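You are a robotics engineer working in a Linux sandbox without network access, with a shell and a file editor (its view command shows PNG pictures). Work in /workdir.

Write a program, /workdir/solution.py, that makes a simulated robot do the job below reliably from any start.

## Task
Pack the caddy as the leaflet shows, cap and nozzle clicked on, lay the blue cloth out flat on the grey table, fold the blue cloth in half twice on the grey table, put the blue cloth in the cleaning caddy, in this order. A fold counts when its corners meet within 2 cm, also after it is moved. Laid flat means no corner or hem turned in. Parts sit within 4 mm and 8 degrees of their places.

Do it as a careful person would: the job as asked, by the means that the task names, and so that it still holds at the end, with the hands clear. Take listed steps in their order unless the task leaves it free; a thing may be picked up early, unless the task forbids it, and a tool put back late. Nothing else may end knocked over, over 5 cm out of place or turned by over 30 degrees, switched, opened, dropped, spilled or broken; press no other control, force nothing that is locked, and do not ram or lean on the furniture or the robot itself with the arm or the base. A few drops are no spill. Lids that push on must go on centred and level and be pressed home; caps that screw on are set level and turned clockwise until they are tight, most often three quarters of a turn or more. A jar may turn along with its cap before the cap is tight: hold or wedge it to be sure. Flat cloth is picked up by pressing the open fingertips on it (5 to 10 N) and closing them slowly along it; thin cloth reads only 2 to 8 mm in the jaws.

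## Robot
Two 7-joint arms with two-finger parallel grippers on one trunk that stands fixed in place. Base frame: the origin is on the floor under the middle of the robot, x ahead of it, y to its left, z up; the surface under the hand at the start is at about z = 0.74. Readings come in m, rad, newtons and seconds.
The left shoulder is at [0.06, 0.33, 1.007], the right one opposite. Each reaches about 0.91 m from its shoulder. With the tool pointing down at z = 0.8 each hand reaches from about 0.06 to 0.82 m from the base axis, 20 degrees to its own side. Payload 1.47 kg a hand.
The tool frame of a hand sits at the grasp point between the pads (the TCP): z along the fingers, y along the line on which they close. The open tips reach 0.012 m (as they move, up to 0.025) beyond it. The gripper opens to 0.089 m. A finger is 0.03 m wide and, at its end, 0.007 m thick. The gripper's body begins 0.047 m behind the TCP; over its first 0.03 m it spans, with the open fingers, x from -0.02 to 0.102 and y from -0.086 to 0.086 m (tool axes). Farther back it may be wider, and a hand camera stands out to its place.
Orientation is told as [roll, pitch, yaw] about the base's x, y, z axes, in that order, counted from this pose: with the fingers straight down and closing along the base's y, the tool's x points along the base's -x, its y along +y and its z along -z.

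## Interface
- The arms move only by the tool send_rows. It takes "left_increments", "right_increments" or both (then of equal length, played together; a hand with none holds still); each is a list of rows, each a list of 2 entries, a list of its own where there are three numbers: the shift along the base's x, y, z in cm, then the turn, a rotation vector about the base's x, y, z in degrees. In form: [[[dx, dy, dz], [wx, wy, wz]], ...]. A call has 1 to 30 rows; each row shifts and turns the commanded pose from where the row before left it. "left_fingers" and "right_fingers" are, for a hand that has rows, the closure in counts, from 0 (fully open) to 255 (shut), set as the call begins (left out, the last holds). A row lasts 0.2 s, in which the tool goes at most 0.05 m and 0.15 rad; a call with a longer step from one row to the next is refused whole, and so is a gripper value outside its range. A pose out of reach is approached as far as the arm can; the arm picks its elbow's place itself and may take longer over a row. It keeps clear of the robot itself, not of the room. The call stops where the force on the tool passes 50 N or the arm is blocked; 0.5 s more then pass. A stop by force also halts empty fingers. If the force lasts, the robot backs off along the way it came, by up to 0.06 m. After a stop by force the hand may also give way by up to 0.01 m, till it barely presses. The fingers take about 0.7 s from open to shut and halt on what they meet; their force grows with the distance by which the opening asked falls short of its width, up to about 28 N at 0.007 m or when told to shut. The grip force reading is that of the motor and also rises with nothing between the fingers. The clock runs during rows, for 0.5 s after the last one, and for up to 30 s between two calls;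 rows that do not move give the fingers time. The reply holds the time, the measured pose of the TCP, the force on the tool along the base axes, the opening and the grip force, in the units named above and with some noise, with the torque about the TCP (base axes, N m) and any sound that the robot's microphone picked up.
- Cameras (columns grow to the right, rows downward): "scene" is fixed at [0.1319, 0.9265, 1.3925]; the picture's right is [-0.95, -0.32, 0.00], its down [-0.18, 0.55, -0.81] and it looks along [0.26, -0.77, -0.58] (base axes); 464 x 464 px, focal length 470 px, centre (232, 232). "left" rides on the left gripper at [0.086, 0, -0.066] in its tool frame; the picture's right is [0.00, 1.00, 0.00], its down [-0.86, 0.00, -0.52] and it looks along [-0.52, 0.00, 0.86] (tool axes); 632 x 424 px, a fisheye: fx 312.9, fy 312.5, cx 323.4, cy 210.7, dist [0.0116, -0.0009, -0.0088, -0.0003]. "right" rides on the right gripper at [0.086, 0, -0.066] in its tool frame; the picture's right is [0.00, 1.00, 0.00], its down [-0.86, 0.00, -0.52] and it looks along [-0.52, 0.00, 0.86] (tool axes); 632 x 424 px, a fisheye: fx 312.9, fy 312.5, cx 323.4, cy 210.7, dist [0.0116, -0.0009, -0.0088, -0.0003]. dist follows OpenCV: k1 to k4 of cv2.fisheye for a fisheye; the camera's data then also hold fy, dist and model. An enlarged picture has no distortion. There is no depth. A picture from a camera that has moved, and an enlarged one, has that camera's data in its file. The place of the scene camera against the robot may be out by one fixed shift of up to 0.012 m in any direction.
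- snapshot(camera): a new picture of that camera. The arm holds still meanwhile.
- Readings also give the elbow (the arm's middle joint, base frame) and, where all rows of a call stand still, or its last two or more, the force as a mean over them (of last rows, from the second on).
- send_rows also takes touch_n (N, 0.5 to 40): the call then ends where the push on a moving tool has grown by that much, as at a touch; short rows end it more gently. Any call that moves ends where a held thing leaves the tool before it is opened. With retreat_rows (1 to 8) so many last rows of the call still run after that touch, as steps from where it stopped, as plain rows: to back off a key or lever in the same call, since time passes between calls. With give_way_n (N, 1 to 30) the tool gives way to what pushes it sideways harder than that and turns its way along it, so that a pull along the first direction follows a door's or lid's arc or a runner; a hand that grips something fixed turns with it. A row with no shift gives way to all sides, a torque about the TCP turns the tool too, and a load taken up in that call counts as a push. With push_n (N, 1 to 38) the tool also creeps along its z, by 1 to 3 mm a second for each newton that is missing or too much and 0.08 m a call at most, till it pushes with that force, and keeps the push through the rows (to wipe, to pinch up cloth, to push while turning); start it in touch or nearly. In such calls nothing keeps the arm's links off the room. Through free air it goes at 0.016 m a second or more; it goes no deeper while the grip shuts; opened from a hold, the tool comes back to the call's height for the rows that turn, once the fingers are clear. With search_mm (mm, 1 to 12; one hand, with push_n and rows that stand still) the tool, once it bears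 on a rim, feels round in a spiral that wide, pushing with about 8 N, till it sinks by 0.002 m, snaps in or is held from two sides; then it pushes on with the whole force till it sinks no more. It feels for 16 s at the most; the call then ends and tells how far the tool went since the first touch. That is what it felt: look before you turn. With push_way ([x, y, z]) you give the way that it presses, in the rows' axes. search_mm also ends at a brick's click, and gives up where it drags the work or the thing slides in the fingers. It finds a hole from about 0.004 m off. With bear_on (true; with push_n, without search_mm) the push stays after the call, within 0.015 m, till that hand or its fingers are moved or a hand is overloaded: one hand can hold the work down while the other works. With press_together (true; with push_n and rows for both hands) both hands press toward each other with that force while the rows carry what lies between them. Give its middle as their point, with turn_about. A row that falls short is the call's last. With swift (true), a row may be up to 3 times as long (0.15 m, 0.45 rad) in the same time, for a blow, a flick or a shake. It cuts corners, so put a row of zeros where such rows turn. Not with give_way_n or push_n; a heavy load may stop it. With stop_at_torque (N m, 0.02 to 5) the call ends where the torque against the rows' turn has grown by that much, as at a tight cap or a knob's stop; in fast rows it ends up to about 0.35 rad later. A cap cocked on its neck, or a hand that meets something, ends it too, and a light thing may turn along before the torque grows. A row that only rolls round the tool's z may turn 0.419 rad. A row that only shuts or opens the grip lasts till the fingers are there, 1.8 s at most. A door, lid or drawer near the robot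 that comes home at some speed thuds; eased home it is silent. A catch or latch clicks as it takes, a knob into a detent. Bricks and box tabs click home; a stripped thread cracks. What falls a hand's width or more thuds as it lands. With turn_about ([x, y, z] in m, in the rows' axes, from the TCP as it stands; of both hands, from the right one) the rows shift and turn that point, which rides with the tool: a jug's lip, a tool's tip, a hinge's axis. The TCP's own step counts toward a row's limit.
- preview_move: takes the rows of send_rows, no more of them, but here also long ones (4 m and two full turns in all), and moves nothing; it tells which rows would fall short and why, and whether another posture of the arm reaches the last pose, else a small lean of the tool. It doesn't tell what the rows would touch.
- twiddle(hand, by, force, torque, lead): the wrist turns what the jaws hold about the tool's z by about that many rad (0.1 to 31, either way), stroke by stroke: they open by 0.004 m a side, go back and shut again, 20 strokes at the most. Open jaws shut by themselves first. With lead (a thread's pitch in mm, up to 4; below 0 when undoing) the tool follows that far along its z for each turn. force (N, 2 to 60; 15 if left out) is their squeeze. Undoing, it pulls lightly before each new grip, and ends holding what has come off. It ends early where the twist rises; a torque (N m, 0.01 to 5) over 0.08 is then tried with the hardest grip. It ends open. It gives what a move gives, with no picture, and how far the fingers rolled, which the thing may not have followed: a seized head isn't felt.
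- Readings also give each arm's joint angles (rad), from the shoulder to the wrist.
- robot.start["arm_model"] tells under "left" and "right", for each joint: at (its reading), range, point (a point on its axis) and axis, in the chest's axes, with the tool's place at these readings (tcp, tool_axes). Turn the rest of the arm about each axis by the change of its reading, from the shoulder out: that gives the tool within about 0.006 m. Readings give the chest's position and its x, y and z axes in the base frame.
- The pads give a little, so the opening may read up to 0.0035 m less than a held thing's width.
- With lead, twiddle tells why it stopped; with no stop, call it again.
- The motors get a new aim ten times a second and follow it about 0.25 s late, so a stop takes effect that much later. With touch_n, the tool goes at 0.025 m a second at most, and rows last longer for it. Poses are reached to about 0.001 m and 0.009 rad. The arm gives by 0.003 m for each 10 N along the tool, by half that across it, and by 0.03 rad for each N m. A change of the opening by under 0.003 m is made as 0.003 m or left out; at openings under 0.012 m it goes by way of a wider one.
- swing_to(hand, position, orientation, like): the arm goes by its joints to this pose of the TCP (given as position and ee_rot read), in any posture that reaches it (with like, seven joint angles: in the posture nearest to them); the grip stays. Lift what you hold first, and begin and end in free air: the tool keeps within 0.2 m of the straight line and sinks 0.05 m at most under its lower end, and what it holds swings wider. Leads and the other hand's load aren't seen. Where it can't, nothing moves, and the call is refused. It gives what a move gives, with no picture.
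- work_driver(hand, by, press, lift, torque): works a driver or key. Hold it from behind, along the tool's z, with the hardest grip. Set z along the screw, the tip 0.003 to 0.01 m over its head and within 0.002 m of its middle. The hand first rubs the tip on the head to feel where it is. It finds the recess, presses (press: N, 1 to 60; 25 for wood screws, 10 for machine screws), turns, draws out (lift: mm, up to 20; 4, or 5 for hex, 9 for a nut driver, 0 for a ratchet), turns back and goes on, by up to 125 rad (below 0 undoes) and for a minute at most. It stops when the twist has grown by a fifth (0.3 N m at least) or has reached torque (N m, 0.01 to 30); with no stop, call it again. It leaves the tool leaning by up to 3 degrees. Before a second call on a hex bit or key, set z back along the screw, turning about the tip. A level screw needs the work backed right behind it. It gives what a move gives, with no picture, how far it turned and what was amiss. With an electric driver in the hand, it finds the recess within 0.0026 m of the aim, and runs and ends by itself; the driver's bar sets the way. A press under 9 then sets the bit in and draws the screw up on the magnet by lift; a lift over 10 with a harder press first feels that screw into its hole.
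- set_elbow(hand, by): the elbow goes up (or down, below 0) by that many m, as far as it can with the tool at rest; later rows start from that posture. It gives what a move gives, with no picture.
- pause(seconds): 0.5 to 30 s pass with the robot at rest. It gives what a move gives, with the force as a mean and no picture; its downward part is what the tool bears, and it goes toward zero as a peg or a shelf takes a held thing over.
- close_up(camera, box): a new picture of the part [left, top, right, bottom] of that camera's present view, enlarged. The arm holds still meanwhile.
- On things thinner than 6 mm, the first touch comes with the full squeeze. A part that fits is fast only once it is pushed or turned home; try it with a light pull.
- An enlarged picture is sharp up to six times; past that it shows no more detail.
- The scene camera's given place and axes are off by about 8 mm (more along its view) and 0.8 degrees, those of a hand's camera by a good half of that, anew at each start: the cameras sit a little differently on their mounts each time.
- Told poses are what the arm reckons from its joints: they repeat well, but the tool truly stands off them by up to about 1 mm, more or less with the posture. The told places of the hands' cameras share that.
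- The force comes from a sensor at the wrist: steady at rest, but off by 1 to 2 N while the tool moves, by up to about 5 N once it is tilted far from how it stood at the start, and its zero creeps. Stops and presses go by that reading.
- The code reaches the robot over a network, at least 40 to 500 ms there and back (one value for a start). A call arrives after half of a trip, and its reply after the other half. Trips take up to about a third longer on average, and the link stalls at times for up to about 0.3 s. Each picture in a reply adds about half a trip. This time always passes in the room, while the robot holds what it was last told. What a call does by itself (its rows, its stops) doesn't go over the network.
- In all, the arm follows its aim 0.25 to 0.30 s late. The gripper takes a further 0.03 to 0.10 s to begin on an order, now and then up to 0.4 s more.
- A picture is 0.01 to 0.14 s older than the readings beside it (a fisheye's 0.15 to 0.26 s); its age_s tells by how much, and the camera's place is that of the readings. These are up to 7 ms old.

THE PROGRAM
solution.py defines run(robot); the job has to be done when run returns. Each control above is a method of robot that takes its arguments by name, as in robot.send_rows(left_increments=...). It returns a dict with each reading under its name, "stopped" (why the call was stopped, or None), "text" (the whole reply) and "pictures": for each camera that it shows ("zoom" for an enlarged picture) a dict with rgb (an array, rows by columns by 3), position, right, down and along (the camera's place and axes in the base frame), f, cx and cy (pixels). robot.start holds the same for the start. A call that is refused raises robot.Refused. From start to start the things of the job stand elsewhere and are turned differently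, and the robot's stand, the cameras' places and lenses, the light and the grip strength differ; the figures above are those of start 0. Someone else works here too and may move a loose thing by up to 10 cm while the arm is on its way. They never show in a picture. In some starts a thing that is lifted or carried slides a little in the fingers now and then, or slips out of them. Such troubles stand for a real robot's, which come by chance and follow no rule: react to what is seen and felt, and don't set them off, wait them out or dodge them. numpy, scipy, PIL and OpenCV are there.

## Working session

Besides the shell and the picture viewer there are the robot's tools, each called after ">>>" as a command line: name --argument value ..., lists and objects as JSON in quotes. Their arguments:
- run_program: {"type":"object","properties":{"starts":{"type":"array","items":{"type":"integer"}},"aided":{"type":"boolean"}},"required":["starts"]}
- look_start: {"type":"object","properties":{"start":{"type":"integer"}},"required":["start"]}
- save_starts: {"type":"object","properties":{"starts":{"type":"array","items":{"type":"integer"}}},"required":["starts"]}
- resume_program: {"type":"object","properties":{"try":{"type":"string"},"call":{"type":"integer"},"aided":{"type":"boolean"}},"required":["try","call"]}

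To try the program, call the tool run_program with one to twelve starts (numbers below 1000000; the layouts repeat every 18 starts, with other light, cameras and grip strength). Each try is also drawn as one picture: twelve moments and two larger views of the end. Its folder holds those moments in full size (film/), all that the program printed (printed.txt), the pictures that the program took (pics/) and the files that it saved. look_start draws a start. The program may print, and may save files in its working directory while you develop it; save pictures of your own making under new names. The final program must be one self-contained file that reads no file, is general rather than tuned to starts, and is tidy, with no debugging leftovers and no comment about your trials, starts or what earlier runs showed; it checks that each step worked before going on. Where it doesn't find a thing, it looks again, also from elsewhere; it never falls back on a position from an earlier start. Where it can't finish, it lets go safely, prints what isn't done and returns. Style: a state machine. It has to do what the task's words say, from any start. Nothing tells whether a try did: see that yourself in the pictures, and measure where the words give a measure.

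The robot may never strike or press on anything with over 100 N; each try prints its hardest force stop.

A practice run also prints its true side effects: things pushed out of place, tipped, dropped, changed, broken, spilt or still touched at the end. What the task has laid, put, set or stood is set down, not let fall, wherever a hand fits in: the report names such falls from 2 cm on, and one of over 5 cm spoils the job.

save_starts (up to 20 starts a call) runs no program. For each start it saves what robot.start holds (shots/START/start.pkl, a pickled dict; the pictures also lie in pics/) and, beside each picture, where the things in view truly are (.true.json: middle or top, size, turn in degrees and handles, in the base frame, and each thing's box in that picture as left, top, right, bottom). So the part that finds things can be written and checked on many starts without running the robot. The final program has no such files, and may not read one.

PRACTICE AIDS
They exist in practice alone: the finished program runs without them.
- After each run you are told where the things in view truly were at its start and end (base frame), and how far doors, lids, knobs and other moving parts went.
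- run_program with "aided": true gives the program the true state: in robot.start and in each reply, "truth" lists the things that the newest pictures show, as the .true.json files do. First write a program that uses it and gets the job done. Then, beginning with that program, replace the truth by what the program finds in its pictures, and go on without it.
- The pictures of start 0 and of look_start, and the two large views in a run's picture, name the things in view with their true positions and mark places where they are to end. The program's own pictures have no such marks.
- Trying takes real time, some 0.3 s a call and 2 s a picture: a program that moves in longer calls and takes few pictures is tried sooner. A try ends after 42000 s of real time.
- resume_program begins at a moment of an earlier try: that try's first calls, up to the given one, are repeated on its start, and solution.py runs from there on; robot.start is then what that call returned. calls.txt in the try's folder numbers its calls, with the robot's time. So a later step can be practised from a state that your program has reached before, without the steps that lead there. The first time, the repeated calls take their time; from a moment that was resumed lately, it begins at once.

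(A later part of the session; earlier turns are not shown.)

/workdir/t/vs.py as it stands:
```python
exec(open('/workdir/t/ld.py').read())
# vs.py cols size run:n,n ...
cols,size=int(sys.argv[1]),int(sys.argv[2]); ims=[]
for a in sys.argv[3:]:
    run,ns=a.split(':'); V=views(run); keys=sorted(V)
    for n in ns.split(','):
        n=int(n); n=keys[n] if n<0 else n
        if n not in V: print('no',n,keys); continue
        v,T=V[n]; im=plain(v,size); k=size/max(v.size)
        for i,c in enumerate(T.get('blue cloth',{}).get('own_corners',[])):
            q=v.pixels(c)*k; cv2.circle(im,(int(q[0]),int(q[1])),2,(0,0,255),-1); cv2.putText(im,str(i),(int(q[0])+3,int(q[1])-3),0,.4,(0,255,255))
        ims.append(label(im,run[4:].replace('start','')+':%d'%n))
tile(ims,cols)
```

```bash
cd /workdir && cat src/f_cloth.py
```

```text
# ---------------------------------------------------------------- the cloth

CLOTH_SIDE, CLOTH_LEVEL = 0.35, TABLE + 0.002


@dataclass
class Pinch:
    """A place on a hem: the hem's direction from there to the other hand's place, its outward normal, and how much it
    looks like a hem that lies flat. The hand's camera points to the other hand at a corner, elsewhere away from it."""
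    point: np.ndarray
    along: np.ndarray
    out: np.ndarray
    score: float
    at_corner: bool
    inset: float = 0.018

    def pose(self, gap=0.04, outside=0.005):
        """Fingers astride the hem, the outer one on the table; the inset keeps them a little way from a corner."""
        p = self.point + self.inset * self.at_corner * self.along - (gap / 2 - outside) * self.out
        return at_height(p, LOW), tool_axes(azimuth_of(self.along if self.at_corner else -self.along))


@dataclass
class Corner:
    """A corner of the cloth's outline: the two edges that leave it, clockwise and counter-clockwise round the cloth,
    and how much it looks like a corner of the hem that lies flat."""
    point: np.ndarray
    edges: np.ndarray
    score: float = 1.0

    @property
    def outward(self):
        return -unit(self.edges.sum(0))

    def pinch(self, direction):
        """The place beside the corner on that one of its edges which runs most nearly that way."""
        along = self.edges[(self.edges @ direction).argmax()]
        out = np.cross(along, UP) * np.sign(np.cross(along, UP) @ self.outward)
        return Pinch(self.point, along, out, self.score, True)


def fit_line(points):
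    """A point on the best line through the points, and its direction from the first to the last."""
    middle = points.mean(0)
    along = np.linalg.svd(points - middle, full_matrices=False)[2][0]
    return middle, along if along @ (points[-1] - points[0]) > 0 else -along


def meeting_point(first, second):
    (a, along_a), (b, along_b) = first, second
    return a + along_a * np.cross(b - a, along_b)[2] / (np.cross(along_a, along_b)[2] or 1e-9)


class Outline:
    """The cloth's outline in a picture, laid on the table: counter-clockwise, a point to the millimetre."""

    def __init__(self, view, level=CLOTH_LEVEL):
        self.view = view
        blue = cv2.morphologyEx(np.uint8(view.coloured("blue") & ~view.fingers), cv2.MORPH_OPEN, np.ones((3, 3)))
        contours = cv2.findContours(blue, cv2.RETR_EXTERNAL, cv2.CHAIN_APPROX_NONE)[0]
        pixels = max(contours, key=cv2.contourArea, default=np.zeros((1, 1, 2), int))[:, 0]
        unseen = cv2.dilate(np.uint8(np.pad(view.fingers, 1, constant_values=True)), np.ones((9, 9)))[1:-1, 1:-1]
        points = np.c_[view.on_level(gaussian_filter1d(np.float64(pixels), 1.5, axis=0, mode="wrap"), level),
                       unseen[pixels[:, 1], pixels[:, 0]]]
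        area = cv2.contourArea(np.float32(points[:, :2]), oriented=True)
        points = np.r_[points, points[:1]][::1 if area > 0 else -1]
        walked = np.r_[0, np.cumsum(np.minimum(np.linalg.norm(np.diff(points[:, :2], axis=0), axis=1), 0.01))]
        points = np.column_stack([np.interp(np.arange(0, walked[-1] + 1e-9, 0.001), walked, column) for column in points.T])
        self.points, self.seen, self.area = points[:, :3], points[:, 3] < 0.5, abs(area)

    def stretch(self, start, first, last):
        """The points from so many millimetres along the outline to so many, either way."""
        steps = (start + np.arange(first, last, np.sign(last - first))) % len(self.points)
        return self.points[steps][self.seen[steps]]

    def unevenness(self, points):
        """How much the cloth's shade varies over those points; creases and ridges make it vary."""
        shade = self.view.sample(self.view.rgb[..., 2], points)
        shade = shade[shade > 0]
        return shade.std() / shade.mean() if len(shade) else 1.0

    def hem_at(self, index, spin):
        """The place at that point for a hand that has come along the outline counter-clockwise (1) or clockwise (-1)."""
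        points = self.stretch(index, -25 * spin, 40 * spin)
        if len(points) < 45:
            return None
        middle, ahead = fit_line(points)
        out = spin * np.cross(ahead, UP)
        point = middle + (self.points[index % len(self.points)] - middle) @ ahead * ahead
        patch = point + np.array(list(product(np.linspace(-0.02, 0.02, 6), np.linspace(-0.04, -0.004, 6)))) @ [ahead, out]
        return Pinch(point, -ahead, out, 1 - np.abs((points - middle) @ out).max() / 0.005 - 4 * self.unevenness(patch), False)

    def corner_at(self, index, near=4, far=22):
        sides = [self.stretch(index, way * near, way * far) for way in (-1, 1)]
        if min(len(side) for side in sides) < 0.4 * (far - near):
            return None
        lines = [fit_line(side) for side in sides]
        point, edges = meeting_point(*lines), np.array([along for _, along in lines])
        runs = []
        for way, along in zip((-1, 1), edges):
            away = self.stretch(index, way * near, way * 120) - point
            astray = np.abs(np.cross(away, along)[:, 2]) > 0.0012 + 0.08 * (away @ along)
            runs.append(away[np.r_[astray, True].argmax() - 1] @ along * ~astray[0])
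        blunt = np.linalg.norm(self.points[index] - point) - 2 * self.view.grain(point)
        shares = np.array(list(product(np.linspace(0.004, 0.03, 6), repeat=2)))
        uneven = self.unevenness(point + shares[shares.sum(1) < 0.045] @ edges)
        score = (1 - abs(angle(*edges) - np.pi / 2) / 0.6 - max(blunt, 0) / 0.004 - 4 * uneven
                 - np.clip(1 - np.array(runs) / 0.045, 0, 1).sum())
        return Corner(point, edges, score)

    @cached_property
    def corners(self):
        """The places where the outline turns by about a right angle, the best first."""
        before, after = (unit(way * (np.roll(self.points, -9 * way, 0) - self.points)) for way in (-1, 1))
        turning = np.arctan2(np.cross(before, after)[:, 2], (before * after).sum(1)) * self.seen
        peaks = np.flatnonzero((turning > 0.75) & (turning == maximum_filter1d(turning, 21, mode="wrap")))
        found = [self.corner_at(index) for index in peaks]
        return sorted((corner for corner in found if corner and corner.score > -2), key=lambda corner: -corner.score)

    def index_of(self, point):
        return int(np.linalg.norm(self.points - point, axis=1).argmin())

    def hollow(self, start, length):
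        """How deep the deepest bay is in a stretch of the outline; a free hem has none."""
        points = np.float32(self.points[(start + np.arange(0, length, 5 * np.sign(length))) % len(self.points), :2])
        hull = cv2.convexHull(points)
        return max(cv2.pointPolygonTest(hull, (float(x), float(y)), True) for x, y in points)

    def corner_near(self, point, outward, within):
        """The best corner near that point which faces about that way."""
        near = [corner for corner in self.corners
                if np.linalg.norm((corner.point - point)[:2]) < within and angle(corner.outward, outward) < 0.7]
        return max(near, key=lambda corner: corner.score - 25 * np.linalg.norm((corner.point - point)[:2]), default=None)

    def pinch_near(self, expected, within):
        """The same kind of place to pinch as the expected one, near it and turned about the same way."""
        if expected.at_corner:
            corner = (self.corner_near(expected.point, expected.out - expected.along, within)
                      or self.square_corner(Corner(expected.point, np.array([expected.along, -expected.out])), 0.015))
            return corner and replace(corner.pinch(expected.along), inset=expected.inset)
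        seen = self.hem_at(self.index_of(expected.point), int(np.sign(np.cross(expected.along, expected.out)[2])))
        fits = seen and np.linalg.norm(seen.point - expected.point) < within and angle(seen.out, expected.out) < 0.5
        return seen if fits else None

    def square_corner(self, expected, within):
        """Where two straight sides would meet near the expected corner, whether or not its tip is curled."""
        near = np.linalg.norm(self.points - expected.point, axis=1) < within + 0.03
        corner = self.corner_at(int(np.where(near, self.points @ expected.outward, -9).argmax()), 20, 60) if near.any() else None
        fits = corner and np.linalg.norm(corner.point - expected.point) < within and abs(corner.edges[0] @ corner.edges[1]) < 0.3
        return corner if fits else None

    def distance_to(self, point):
        return np.linalg.norm(self.points - point, axis=1).min()

    @cached_property
    def quad(self):
        """The outline taken as four straight sides, if it is all in view."""
        if self.area < 0.01 or self.seen.mean() < 0.9:
            return None
        box = cv2.boxPoints(cv2.minAreaRect(np.float32(self.points[:, :2])))
        ends = np.sort([(self.points[:, :2] @ way).argmax() for way in box - box.mean(0)])
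        lengths = (np.roll(ends, -1) - ends) % len(self.points)
        sides = [self.stretch(end, 3, max(length - 3, 4)) for end, length in zip(ends, lengths)]
        if min(len(side) for side in sides) < 60:
            return None
        lines = [fit_line(side[len(side) // 8:-len(side) // 8]) for side in sides]
        points = np.array([meeting_point(lines[i - 1], lines[i]) for i in range(4)])
        dents = [np.cross(along, side - middle)[:, 2].max() for side, (middle, along) in zip(sides, lines)]
        return Quad(points, self.points[ends], np.array(dents))


@dataclass
class Quad:
    """Four sides, counter-clockwise: where they meet, the outline's tips there, and how far each is dented."""
    points: np.ndarray
    tips: np.ndarray
    dents: np.ndarray

    @property
    def centre(self):
        return self.points.mean(0)

    @property
    def lengths(self):
        return np.linalg.norm(np.roll(self.points, -1, 0) - self.points, axis=1)

    def corner(self, direction):
        """The corner that lies most nearly that way from the middle."""
        i = int((unit(self.points - self.centre) @ direction).argmax())
        return Corner(self.points[i], unit(self.points[[i - 1, (i + 1) % 4]] - self.points[i]))

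    def normal(self, direction):
        """The outward normal of the side that faces most nearly that way."""
        normals = unit(np.cross(np.roll(self.points, -1, 0) - self.points, UP))
        return normals[(normals @ direction).argmax()]

    def measures(self, long, short, within):
        """Whether the sides are straight and of those lengths."""
        expected = np.array([long, short] * 2)
        off = min(np.abs(self.lengths - sides).max() for sides in (expected, expected[::-1]))
        return off < within and self.dents.max() < 0.6 * within

    def is_flat(self, within):
        """A hem that is turned in shortens two sides; a corner that is turned in leaves a dent."""
        return self.lengths.min() > CLOTH_SIDE - within and self.lengths.max() < CLOTH_SIDE + 0.02 and self.dents.max() < within


# ---------------------------------------------------------------- how to handle the cloth

HANG, LOW = 1.12, TABLE + 0.0275
LAYING = [(-0.2335, HANG), (-0.2335, 1.1), (-0.18, 1.076), (-0.135, 1.058), (-0.1, 1.038), (0.0915, 0.82), (0.1315, 0.804)]
HALVING = [(0.065, HANG + 0.005), (0.062, 1.096), (0.035, 1.078), (-0.04, 1.066), (-0.075, 1.052), (-0.11, 1.03),
           (-0.2, 0.915), (-0.16, 0.885), (-0.12, 0.845)]
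LIMP_INSET, TAKE_FROM_SIDE, TAKE_APART, OVERHANG = 0.03, 0.014, 0.127, 0.019
STOWING = [(-0.141, 1.15), (-0.141, 1.04), (-0.141, 0.99), (-0.111, 0.965), (-0.061, 0.93), (0.059, 0.818), (0.087, 0.794)]


@dataclass
class Hem:
    """A hem stretched between the hands: a point that its middle passes over, the direction to the left hand,
    its outward normal, half the distance between the hands, and the hand, if any, that holds it short of a corner."""
    middle: np.ndarray
    line: np.ndarray
    out: np.ndarray
    half: float = 0.157
    short_hand: str = None

    def poses(self, along, z):
        """Both hands' poses at that distance outward and that height; they lean forward where the reach is long."""
        poses = {}
        for hand, side in SIDE.items():
            p = at_height(self.middle + side * self.half * self.line + along * self.out, z)
            reaching = np.clip(2.5 * (np.hypot(p[0], p[1] - 0.33 * side) - 0.6) + z - HANG, 0, 0.4)
            camera = side * self.line * (1 if hand == self.short_hand else -1)
            poses[hand] = p, turn([0, -reaching, 0]) @ tool_axes(azimuth_of(camera))
        return poses

    def routes(self, stations):
        return {hand: [self.poses(*station)[hand] for station in stations] for hand in HANDS}

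    def border(self, first, last):
        """Points over the ground that the cloth covers between two stations."""
        points = box_points((first, last), (-self.half - 0.018, self.half + 0.018), (0, 0), 0.02)
        return self.middle + points @ [self.out, self.line, UP]


def hands_apart(poses):
    """The least distance between the two hands while they pinch."""
    left, right = (p + hand_shape(0.0, 0.05)[1] @ R.T for p, R in poses.values())
    return np.linalg.norm(left[:, None] - right, axis=-1).min()


def holding_poses(pinches):
    """The hands' poses once both have pinched; and the hand, if the places are so close that one is needed,
    that goes first and draws its corner back to make room."""
    poses, first = {hand: pinches[hand].pose() for hand in HANDS}, "right" if pinches["right"].at_corner else "left"
    if hands_apart(poses) > 0.04:
        return poses, None
    p, R = poses[first]
    return poses | {first: (p - 0.04 * pinches[first].along + 0.03 * UP, R)}, first


def wheeling(starts, ends):
    """Routes that take both hands from one pair of poses to another, wheeling round the point between them."""
    middles, spans = ([(poses["left"][0] + sign * poses["right"][0]) / 2 for poses in (starts, ends)] for sign in (1, -1))
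    swing = (azimuth_of(spans[1]) - azimuth_of(spans[0]) + np.pi) % (2 * np.pi) - np.pi
    routes = {hand: [] for hand in HANDS}
    for share, (hand, side) in product(np.linspace(0, 1, 7)[1:], SIDE.items()):
        half = np.interp(share, (0, 1), np.linalg.norm(spans, axis=1)) * heading(azimuth_of(spans[0]) + share * swing)
        R = turn(share * rotvec(ends[hand][1] @ starts[hand][1].T)) @ starts[hand][1]
        routes[hand].append((middles[0] + share * (middles[1] - middles[0]) + side * half, R))
    return routes


def hoisting(poses, hem):
    """Routes from the table up to where the cloth hangs before it is laid out."""
    lifted = {hand: (p + 0.05 * UP, R) for hand, (p, R) in poses.items()}
    return {hand: [lifted[hand]] + route for hand, route in wheeling(lifted, hem.poses(*LAYING[0])).items()}


def by_tip(tip, R, gap, side):
    """The tool's place when the end of the pad on that side is at the tip."""
    return tip - tip_length(gap) * R[:, 2] - gap / 2 * R[:, 1] * np.sign(R[:, 1] @ side)


def side_by_side(corner, end, open_side):
    """For each hand, its place on the end of a strip and its camera's direction, away from the other hand."""
    first = "left" if open_side[1] > 0 else "right"
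    return {first: (corner - TAKE_FROM_SIDE * open_side, open_side),
            other(first): (corner - (TAKE_FROM_SIDE + TAKE_APART) * open_side, -open_side)}


def under_edge(x, y, z, lean=30, gap=0.08):
    """The right hand's pose, leaning over the table's edge by so many degrees, with the end of its lower pad at that place."""
    R = turn([0, -np.radians(lean), 0]) @ tool_axes(-np.pi / 2)
    return by_tip(np.array([x, y, z]), R, gap, -heading(0)), R


class ClothPlanner:
    """Chooses where on the table the cloth is handled, and from which side."""

    def __init__(self, body, room):
        self.arms, self.room = body.arms, room
        heights = room.heights(with_cloth=False)
        self.obstacles = Obstacles(heights)
        bare = np.uint8((heights < TABLE + 0.004) & (GRID[..., 0] < FAR_EDGE - 0.05))
        self.free = CELL * (cv2.distanceTransform(bare, cv2.DIST_L2, 5) - cv2.distanceTransform(1 - bare, cv2.DIST_L2, 5))

    def has_room(self, p, R, gap):
        """For each pose, whether the hand keeps clear of what stands on the table."""
        fingers, rest = hand_shape(0.0, gap)
        return ((self.obstacles.clearance(p + 0.004 * UP, R, fingers, 0.0025) > 0)
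                & (self.obstacles.clearance(p, R, rest, 0.008) > 0))

    def free_run(self, p, R, shifts):
        """How many of those shifts, from the first on, a hand that is open to pinch can make."""
        return int(np.r_[self.has_room(p + shifts, np.array([R] * len(shifts)), 0.04), False].argmin())

    def ease(self, options, gap=0.05, apart=0.0):
        """For each option, a route for each hand in it: the joints' slack, less where a hand comes too near something
        or the arms too near each other; below zero it can't be done."""
        eases, spines = [], []
        for hand in options[0]:
            p, R = (np.array(column) for column in zip(*(pose for option in options for pose in option[hand])))
            q = self.arms[hand].postures(p, R)
            ease = np.where(self.has_room(p, R, gap), np.minimum(self.arms[hand].slack(q), 0.3), -0.5).reshape(len(options), -1)
            wraps = (np.abs(np.diff(q[:, 6].reshape(ease.shape), axis=1)) > np.pi).any(1)
            eases.append(np.where(wraps, -0.5, ease.min(1)))
            spines.append(self.arms[hand].spine(q))
        if len(spines) == 2:
            distances = np.linalg.norm(spines[0][:, :, None] - spines[1][:, None], axis=-1)
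            eases.append(8 * (distances.reshape(len(options), -1).min(1) - apart))
        return np.min(eases, axis=0)

    def room_for(self, points):
        return float(look_up(self.free, points).min())

    def flat_place(self, way):
        """Where to lay the cloth, away from the robot (1) or towards it (-1), and how much room it has there."""
        hems = [Hem(np.array([x, y, TABLE]), heading(yaw + np.pi / 2), way * heading(yaw)) for x, y, yaw in
                product(np.arange(0.43, 0.545, 0.01), np.arange(-0.13, 0.17, 0.005), np.radians(range(-24, 25, 6)))]
        rooms = np.array([self.room_for(hem.border(-0.19, 0.18)) for hem in hems])
        merits = np.minimum(rooms, 0.035) - [0.08 * abs(hem.middle[0] - 0.46) + 0.03 * abs(hem.middle[1])
                                             + 0.015 * abs(hem.line[0]) for hem in hems]
        best = np.argsort(-merits)[:60]
        eases = self.ease([hems[i].routes(LAYING[::2] + [(0.185, 0.804)]) for i in best])
        i = best[np.argmax(merits[best] + 0.04 * eases - (eases < 0.03))]
        return hems[i], rooms[i]

    def strip_place(self):
        """Where the open side of the once folded cloth is to lie, so that the hands can then work side by side on it
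        and push it to where the right hand can reach under the table's edge."""
        hems = []
        for x, y, turned in product(np.arange(0.41, 0.48, 0.015), np.arange(-0.09, 0.15, 0.015), np.radians(range(66, 85, 3))):
            out = -heading(turned)
            hems.append(Hem(np.array([x, y, TABLE]) + CLOTH_SIDE / 4 * out, heading(turned + np.pi / 2), out))
        exits = np.array([hem.middle + (NEAR_EDGE - hem.middle[0]) / hem.line[0] * hem.line for hem in hems])
        rooms = np.array([self.room_for(np.r_[hem.border(-0.2, 0.05), np.linspace(point, point - 0.19 * hem.out, 10)])
                          for hem, point in zip(hems, exits)])
        merits = 8 * np.minimum(rooms, 0.03) - 5 * np.maximum(-0.04 - exits[:, 1], 0)
        best = np.argsort(-merits, kind="stable")[:max((merits > 0.12).sum(), 30)]
        hems = [hems[i] for i in best]
        halving = self.ease([hem.routes(HALVING[:1] + HALVING[4::2] + [(0.01, 0.81)]) for hem in hems], apart=0.15)
        quartering = self.ease([{hand: [(at_height(place + along * hem.line, z), tool_axes(azimuth_of(camera)))
                                        for along, z in ((-0.18, LOW), (0, 0.89), (0.19, LOW + 0.01))]
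                                 for hand, (place, camera) in side_by_side(hem.middle, hem.line, hem.out).items()}
                                for hem in hems])
        return hems[np.argmax(np.minimum(halving, quartering) + merits[best])]

    def stowing(self):
        """The right hand's poses that draw the cloth, hanging by its open corner, along a diagonal of the caddy's tray,
        and the way that it goes. The cloth lands the same way up as it lay, or its layers would slide apart."""
        caddy, options = self.room.slabs[CADDY], []
        tray = caddy.place([0, -0.045, 0])
        for tilt, across in product(np.radians([33, 22, 10]), (1, -1)):
            way = unit(caddy.place([across, -1, 0]) - caddy.centre)
            start, aside = tray - (0.054 - 0.066 * tilt) * np.cross(UP, way), 0.02 * unit(tray - caddy.centre)
            R = tool_axes(azimuth_of(way) + np.pi / 2, tilt)
            options.append(([(at_height(start + along * way + aside * (along < 0), z), R) for along, z in STOWING], way))
        eases = self.ease([{"right": route} for route, _ in options], 0.03)
        return options[int(np.argmax(np.minimum(eases, 0.15)))]
```

```bash
cd /workdir && python t/vs.py 4 400 048_start75:199,210,215,230 048_start78:216,219,232,247
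```

```text
(no output)
```

View /workdir/v/a.png

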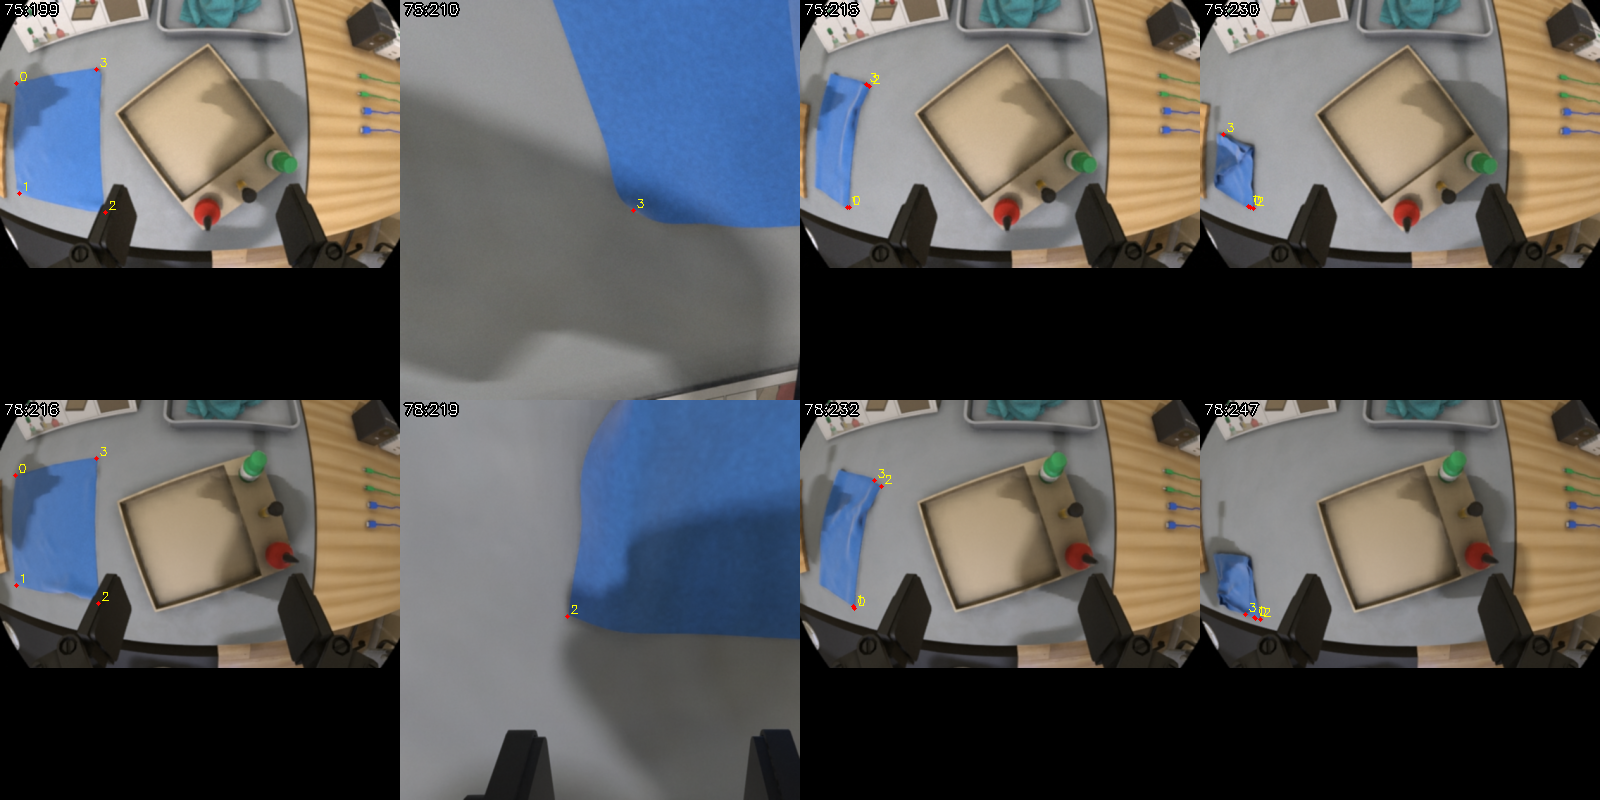

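```bash
cd /workdir && python t/vs.py 3 480 048_start75:198,214,229 048_start78:215,231,246
```

```text
(no output)
```

View /workdir/v/a.png

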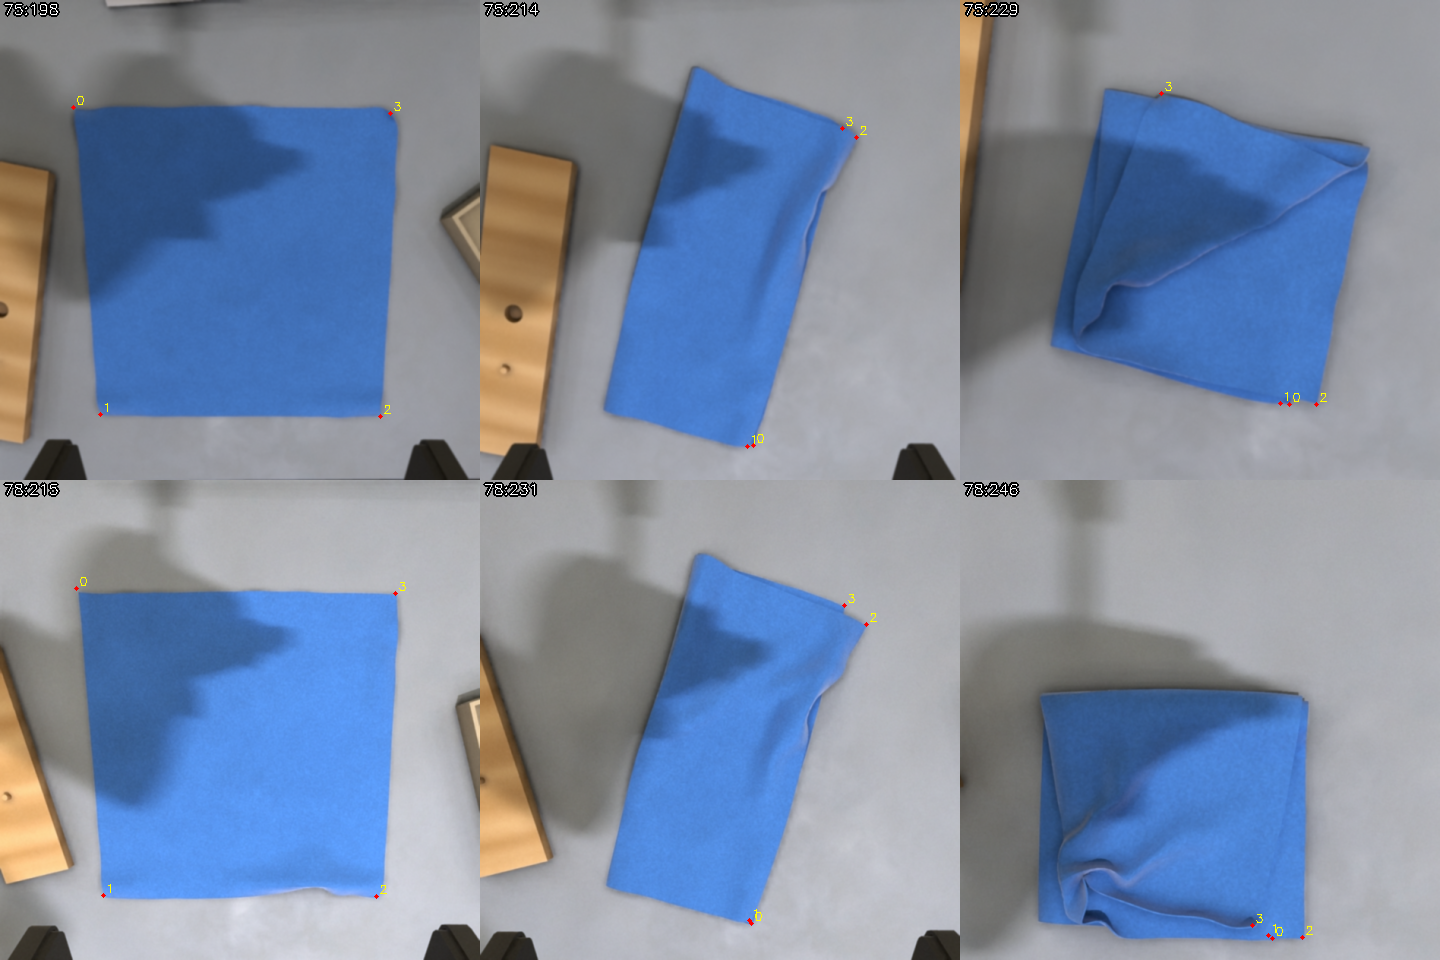

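```bash
cd /workdir && cat > t/f1.py <<'EOF'
import re,sys,glob,numpy as np
for f in sorted(sum((glob.glob('runs/%s*/log.txt'%a) for a in sys.argv[1:]),[])):
    L=open(f).read()
    for m in re.finditer(r'FIRST_FOLD gaps.*? C (\[\[.*\]\])\n(?:.*\n){1,12}?.*CLOSE_FIRST_FOLD gaps (\S+) (\S+) apart (\d+).*? C (\[\[.*\]\])\n(?:.*\n){0,2}?.*CHECK_FIRST_FOLD.*MISS \d+ \d+ \[(.*?)\] \[(.*?)\]\n(?:.*\n){0,2}?.*quad len (.*?) \[\'',L):
        C=np.array(eval(m.group(1)),float); way=re.findall(r'choose take_hem (.*?) out (-?\d+)',L[:m.start()])
        near=np.argsort(C[:,0])[:2]; l,r=sorted(near,key=lambda i:-C[i,1]); far=[i for i in range(4) if i not in near]; fl,fr=sorted(far,key=lambda i:-C[i,1])
        shear=((C[l]+C[r]-C[fl]-C[fr])/2)[:2]@((C[fl]-C[fr])[:2]/np.linalg.norm((C[fl]-C[fr])[:2]))
        turn=np.radians(float(re.search(r'turn (\d+)',m.group(0)).group(1))); out=-np.array([np.cos(turn),np.sin(turn)]); line=np.array([-np.sin(turn),np.cos(turn)])
        pairs=[((0,3),(1,2)),((0,1),(3,2))]; ms=[np.array(m.group(k).split(),float) for k in(6,7)]; pr=next(p for p in pairs if all((a in near)!=(b in near) for a,b in p)); d={}
        for (a,b),v in zip(pr,ms): d['L' if l in(a,b) else 'R']=v*(1 if b in near else -1)
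        sp=re.search(r'CHECK_SECOND_FOLD.*?(?:SPREAD xy (\d+) 3d (\d+)| C )',L[m.end():]); H=np.array(eval(m.group(5)))
        print(f[5:8]+f[14:-8],'lays %d'%len(way),*([('P' if "'P'" in way[-1][0] else 'W')+('-' if abs(int(way[-1][1]))>90 else '+')] if way else []),'held C%d C%d'%(l,r),'shear %3d'%shear,'apart',m.group(4),'z',H[l,2],H[r,2],'| out,along L %3d %3d R %3d %3d'%(d['L'][:2]@out,d['L'][:2]@line,d['R'][:2]@out,d['R'][:2]@line),'| c2',sp and sp.groups(),re.sub(' +',' ',m.group(8)))
EOF
python t/f1.py 045 047 048 | sort -k7,7 -k8,8n
```

```text
04536 lays 1 P+ held C0 C1 shear  21 apart 301 z 80 81 | out,along L   5   5 R  -5  10 | c2 ('12', '13') [174 358 176 356] dents [0 1 2 2] tips [3 2 3 4]
04538 lays 1 P+ held C0 C1 shear  16 apart 300 z 81 82 | out,along L   5   6 R  -3   6 | c2 ('10', '15') [358 176 354 177] dents [2 1 2 2] tips [4 4 1 2]
04539 lays 1 P+ held C0 C1 shear  20 apart 305 z 81 81 | out,along L   2   3 R  -5   2 | c2 ('7', '13') [177 353 174 358] dents [1 1 2 3] tips [3 3 4 5]
04542 lays 1 P+ held C0 C1 shear  20 apart 300 z 80 81 | out,along L   4   5 R  -5   7 | c2 ('8', '14') [356 174 357 177] dents [2 0 1 3] tips [5 3 1 3]
04547 lays 1 P+ held C0 C1 shear  22 apart 300 z 81 81 | out,along L   5   7 R   0   9 | c2 ('14', '14') [357 175 359 175] dents [1 1 1 1] tips [3 2 1 2]
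04548 lays 2 W- held C0 C1 shear  11 apart 313 z 81 82 | out,along L  -2   5 R  -4   4 | c2 ('10', '16') [176 357 176 356] dents [1 4 0 2] tips [4 6 0 3]
04550 lays 1 W+ held C0 C1 shear  12 apart 305 z 84 81 | out,along L  -2   4 R  -1   6 | c2 ('14', '22') [358 177 353 174] dents [3 1 1 2] tips [1 5 4 2]
04551 lays 1 W+ held C0 C1 shear  19 apart 306 z 80 83 | out,along L   5   4 R  -2   0 | c2 ('13', '18') [177 356 176 355] dents [1 1 4 2] tips [5 2 4 3]
04552 lays 1 W+ held C0 C1 shear  14 apart 304 z 82 81 | out,along L   1   1 R  -5   5 | c2 ('7', '15') [177 355 176 357] dents [1 1 0 3] tips [4 0 1 5]
04553 lays 1 W+ held C0 C1 shear  19 apart 300 z 81 80 | out,along L   2   3 R  -6   6 | c2 ('10', '16') [178 354 174 356] dents [1 2 0 3] tips [5 1 2 4]
04754 lays 1 P+ held C0 C1 shear  21 apart 301 z 82 81 | out,along L   6   7 R  -1  10 | c2 ('13', '19') [175 359 176 356] dents [0 1 3 2] tips [3 1 4 3]
04755 lays 1 W+ held C0 C1 shear  12 apart 305 z 81 79 | out,along L   1   6 R  -3   3 | c2 ('12', '15') [358 178 353 176] dents [3 1 1 0] tips [6 5 1 3]
04758 lays 2 W+ held C0 C1 shear  16 apart 309 z 80 83 | out,along L   2   7 R  -3   4 | c2 ('16', '22') [356 178 358 177] dents [2 1 1 1] tips [3 5 3 2]
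04759 lays 1 W+ held C0 C1 shear  15 apart 309 z 80 81 | out,along L   3   6 R  -3   2 | c2 ('13', '17') [358 178 355 177] dents [2 1 1 1] tips [3 4 3 2]
04761 lays 1 W+ held C0 C1 shear  15 apart 301 z 81 81 | out,along L   2   3 R  -5   4 | c2 ('11', '15') [178 353 175 357] dents [0 2 0 3] tips [5 1 3 4]
04763 lays 1 W+ held C0 C1 shear  14 apart 299 z 80 82 | out,along L   1   2 R  -3   6 | c2 ('8', '16') [175 357 176 357] dents [1 1 4 2] tips [4 1 5 2]
04764 lays 1 W+ held C0 C1 shear  19 apart 304 z 81 81 | out,along L   1   5 R  -3   3 | c2 ('12', '14') [177 356 174 356] dents [1 1 2 2] tips [4 2 4 4]
04767 lays 1 W+ held C0 C1 shear  11 apart 303 z 81 81 | out,along L   0   0 R  -3   3 | c2 ('14', '19') [357 179 356 173] dents [3 1 1 2] tips [6 5 2 3]
04768 lays 1 W+ held C0 C1 shear  12 apart 303 z 81 81 | out,along L   0   3 R   0   7 | c2 ('26', '31') [359 175 350 176] dents [2 1 1 1] tips [4 4 1 3]
04769 lays 1 W+ held C0 C1 shear  19 apart 303 z 81 84 | out,along L   6   3 R  -1   1 | c2 ('10', '18') [178 355 176 356] dents [1 1 3 3] tips [6 2 4 4]
04872 lays 1 P+ held C0 C1 shear  21 apart 301 z 80 81 | out,along L   5   5 R -13  12 | c2 ('14', '14') [173 357 177 358] dents [0 1 3 1] tips [2 0 4 3]
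04873 lays 1 W+ held C0 C1 shear  18 apart 305 z 81 81 | out,along L   2   5 R  -3   3 | c2 ('7', '13') [358 177 353 177] dents [3 0 1 0] tips [5 4 1 1]
04874 lays 1 P+ held C0 C1 shear  13 apart 305 z 80 83 | out,along L   7   1 R  -6   3 | c2 ('10', '18') [358 177 352 174] dents [3 1 1 1] tips [5 5 1 1]
04877 lays 1 W+ held C0 C1 shear  18 apart 303 z 80 81 | out,along L   3   9 R  -4   5 | c2 ('10', '14') [176 354 175 357] dents [0 2 1 3] tips [4 0 3 5]
04880 lays 1 W+ held C0 C1 shear  18 apart 303 z 80 82 | out,along L   2   4 R   1   4 | c2 ('6', '13') [176 356 176 357] dents [0 1 4 3] tips [4 1 4 4]
04882 lays 1 W+ held C0 C1 shear  21 apart 302 z 81 81 | out,along L   2   4 R  -3   5 | c2 ('7', '11') [178 353 173 356] dents [1 1 2 4] tips [5 0 5 4]
04884 lays 1 P+ held C0 C1 shear  16 apart 305 z 81 82 | out,along L   0   6 R  -5   4 | c2 ('6', '12') [177 354 175 358] dents [0 1 1 3] tips [4 2 4 5]
04886 lays 1 W+ held C0 C1 shear  15 apart 306 z 81 80 | out,along L  -1   7 R   0   7 | c2 ('8', '17') [176 355 174 357] dents [1 1 4 3] tips [5 4 5 2]
04888 lays 1 W+ held C0 C1 shear  14 apart 307 z 81 82 | out,along L   1   2 R  -3   3 | c2 ('7', '14') [179 356 175 357] dents [1 1 1 3] tips [5 1 2 4]
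04889 lays 1 W+ held C0 C1 shear  15 apart 305 z 80 80 | out,along L  16  -5 R  -1   7 | c2 ('21', '22') [172 357 176 351] dents [3 2 2 6] tips [6 6 3 8]
04540 lays 2 W- held C1 C2 shear -14 apart 297 z 84 81 | out,along L  -9  -3 R  15   6 | c2 ('23', '31') [177 352 175 360] dents [3 4 8 6] tips [ 8 5 10 9]
04875 lays 4 W- held C1 C2 shear -19 apart 298 z 83 81 | out,along L  -6   1 R  15   4 | c2 (None, None) [182 359 162 358] dents [ 2 11 5 6] tips [ 9 14 12 6]
04878 lays 2 W- held C1 C2 shear  -9 apart 297 z 82 81 | out,along L  -3  -4 R  26  11 | c2 ('42', '46') [183 353 162 357] dents [ 1 5 10 7] tips [ 9 3 21 3]
```

```bash
cd /workdir && sed -n '/AFTER_PACKING/,/CHECK_SECOND_FOLD/p' runs/048_start75/log.txt | grep -v "slab\|holds\|STOP" | cut -c1-200 | head -27;  sed -n '/AFTER_PACKING/,$p' runs/047_start57/log.txt | grep "CHECK_FLAT\|choose" | cut -c1-200; python t/vs.py 4 400 048_start75:122,142,160,180 048_start78:197,202,203 2>&1 | cut -c1-400
```

```text
#122 t=326 real=500 AFTER_PACKING gaps 88.7 88.7 apart 1054 open 0.25 top 67 C [[404, 68, 1], [307, 9, 1], [276, -134, 1], [471, -32, 1]]
#122 t=326 real=500 FIND_CORNERS gaps 88.7 88.7 apart 1054 open 0.25 top 67 C [[404, 68, 1], [307, 9, 1], [276, -134, 1], [471, -32, 1]]
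      choose take_hem [('r', 'C2[0 1] s0.83', ''), ('l', '-- s0.33', 'P')] out -12 [460 -20] #127 top 0.40/1 -- C2; 0.39/1 -- C2; 0.38/1 -- C2;
#127 t=333 real=524 TAKE_HEM gaps 88.7 88.7 apart 300 open 0.25 top 67 C [[404, 68, 1], [307, 9, 1], [276, -134, 1], [471, -32, 1]]
      pinch right C2[1 0] s0.83 #129
      pinch left -- s-0.65 #135
#138 t=364 real=632 HANG_CLOTH gaps 2.4 2.4 apart 190 open 0.29 top 57 C [[414, 59, 1], [306, 17, 1], [246, -107, 27], [499, -39, 3]]
#140 t=371 real=684 DRAW_OUT gaps 2.4 2.4 apart 251 open 0.09 top 371 C [[294, 213, 33], [184, -78, 36], [203, -109, 355], [306, 162, 356]]
#142 t=378 real=731 CHECK_FLAT gaps 50.3 50.3 apart 248 open 0.86 top 32 C [[372, 153, 9], [277, -168, 1], [618, -232, 1], [641, 71, 1]]
      quad len [340 286 351 320] dents [ 8 41  5  2] tips [11 66 10  2] ['C3[16 13]', '--', 'C1[-6 -5]', 'C2[-1 -2]'] #145
#145 t=382 real=738 FIND_CORNERS gaps 88.4 88.7 apart 432 open 0.86 top 32 C [[372, 153, 9], [277, -168, 1], [618, -232, 1], [641, 71, 1]]
      choose take_hem [('r', 'C2[-1  1] s0.67', ''), ('l', '-- s0.89', 'P')] out -12 [460 -20] #150 top 0.94/1 C2 C1; 0.48/1 -- C2; 0.48/1 -- C2;
#150 t=387 real=753 TAKE_HEM gaps 88.7 88.7 apart 299 open 0.86 top 32 C [[372, 153, 9], [277, -168, 1], [618, -232, 1], [641, 71, 1]]
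      pinch right C2[0 0] s0.34 #152
      pinch left -- s0.87 #153
#156 t=404 real=782 HANG_CLOTH gaps 2.4 2.4 apart 191 open 0.81 top 34 C [[368, 149, 12], [295, -180, 1], [605, -228, 1], [652, 67, 1]]
#158 t=410 real=824 DRAW_OUT gaps 2.4 2.4 apart 198 open 0.12 top 367 C [[201, 196, 11], [175, -58, 33], [207, -85, 350], [269, 113, 272]]
#160 t=417 real=866 CHECK_FLAT gaps 50.3 50.3 apart 195 open 0.84 top 33 C [[325, 174, 1], [251, -144, 1], [594, -226, 1], [593, 1, 1]]
      quad len [360 319 351 276] dents [ 9 19  3  3] tips [ 9 22  5  4] ['--', 'C0[-21  -8]', 'C1[ 3 -5]', 'C2[ 2 -3]'] #163
#163 t=421 real=873 FIND_CORNERS gaps 88.7 88.4 apart 433 open 0.84 top 33 C [[325, 174, 1], [251, -144, 1], [594, -226, 1], [593, 1, 1]]
      choose take_hem [('l', 'C0[ 2 -1] s0.90', ''), ('r', '-- s0.69', '')] out -12 [460 -20] #168 top 1.21/1 C0 --; 0.48/1 -- --; 0.45/1 -- C2;
#168 t=426 real=885 TAKE_HEM gaps 88.7 88.4 apart 299 open 0.84 top 33 C [[325, 174, 1], [251, -144, 1], [594, -226, 1], [593, 1, 1]]
      pinch left C0[1 0] s0.27 #170
      pinch right -- s-0.02 #171
#174 t=445 real=917 HANG_CLOTH gaps 2.4 2.4 apart 320 open 0.82 top 23 C [[323, 158, 1], [263, -148, 1], [610, -214, 1], [600, 8, 1]]
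#176 t=452 real=976 DRAW_OUT gaps 2.4 2.4 apart 342 open 0.12 top 371 C [[271, 210, 354], [231, 143, 51], [172, -184, 113], [209, -106, 299]]
#178 t=459 real=1019 CHECK_FLAT gaps 50.7 50.7 apart 339 open 0.86 top 22 C [[669, 133, 1], [316, 116, 1], [331, -236, 1], [540, -172, 1]]
      choose take_hem [('r', 'C2[ 2 -1] s0.80', ''), ('l', '-- s0.36', 'P')] out -12 [460 -20] #119 top 0.40/1 -- C2; 0.39/1 -- C2; 0.39/1 -- C2;
#134 t=308 real=663 CHECK_FLAT gaps 49.6 50.4 apart 247 open 0.83 top 36 C [[379, 171, 1], [257, -138, 1], [598, -226, 1], [646, 54, 1]]
      choose take_hem [('r', 'C2[0 1] s0.81', ''), ('l', '-- s0.87', 'P')] out -12 [460 -20] #142 top 0.50/1 -- C2; 0.50/1 -- C2; 0.49/1 C0 --;
#152 t=341 real=780 CHECK_FLAT gaps 49.9 49.9 apart 181 open 0.78 top 33 C [[287, 126, 1], [254, -143, 1], [597, -226, 1], [573, -13, 1]]
      choose take_hem [('l', 'C0[ 2 -1] s0.92', ''), ('r', '-- s0.54', 'P')] out -12 [460 -20] #160 top 0.49/1 C0 --; 0.49/1 C0 --; 0.48/1 C0 --;
#170 t=378 real=946 CHECK_FLAT gaps 50.4 49.9 apart 261 open 0.72 top 39 C [[666, 116, 1], [322, 69, 1], [356, -181, 2], [553, -165, 1]]
      choose take_hem [('l', 'C1[2 0] s0.56', ''), ('r', '-- s0.69', 'P')] out -12 [460 -20] #178 top 0.45/1 C1 --; 0.44/1 C1 --; 0.44/1 C1 --;
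#188 t=414 real=1087 CHECK_FLAT gaps 50.4 50.4 apart 274 open 1.00 top 12 C [[595, -224, 1], [667, 116, 1], [323, 199, 1], [261, -141, 12]]
#194 t=427 real=1105 CHECK_FLAT gaps 40.3 40.3 apart 314 open 1.00 top 12 C [[595, -224, 1], [667, 116, 1], [323, 199, 1], [261, -141, 12]]
#200 t=439 real=1122 CHECK_FLAT gaps 40.3 40.0 apart 314 open 1.00 top 12 C [[595, -224, 1], [667, 116, 1], [323, 199, 1], [261, -141, 12]]
#206 t=451 real=1138 CHECK_FLAT gaps 40.0 39.7 apart 315 open 1.00 top 12 C [[595, -224, 1], [667, 116, 1], [323, 199, 1], [261, -141, 12]]
#212 t=463 real=1154 CHECK_FLAT gaps 40.3 40.0 apart 314 open 1.00 top 12 C [[595, -224, 1], [667, 116, 1], [323, 199, 1], [261, -141, 12]]
#218 t=475 real=1170 CHECK_FLAT gaps 40.3 40.3 apart 315 open 1.00 top 12 C [[595, -224, 1], [667, 116, 1], [323, 199, 1], [261, -141, 12]]
no 142 [9, 10, 13, 18, 24, 26, 29, 40, 45, 47, 53, 55, 58, 63, 69, 71, 74, 78, 83, 91, 93, 96, 107, 112, 114, 122, 124, 125, 126, 127, 129, 135, 144, 145, 147, 148, 149, 150, 152, 153, 162, 163, 165, 166, 167, 168, 170, 171, 180, 181, 183, 184, 185, 186, 188, 189, 198, 199, 201, 202, 209, 210, 214, 215, 217, 224, 229, 230, 233, 236, 238, 240, 248, 253, 257]
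no 160 [9, 10, 13, 18, 24, 26, 29, 40, 45, 47, 53, 55, 58, 63, 69, 71, 74, 78, 83, 91, 93, 96, 107, 112, 114, 122, 124, 125, 126, 127, 129, 135, 144, 145, 147, 148, 149, 150, 152, 153, 162, 163, 165, 166, 167, 168, 170, 171, 180, 181, 183, 184, 185, 186, 188, 189, 198, 199, 201, 202, 209, 210, 214, 215, 217, 224, 229, 230, 233, 236, 238, 240, 248, 253, 257]
```

```bash
cd /workdir
python t/vs.py 4 400 048_start75:126,144,150,162,168,180 048_start78:197,202
```

```text
(no output)
```

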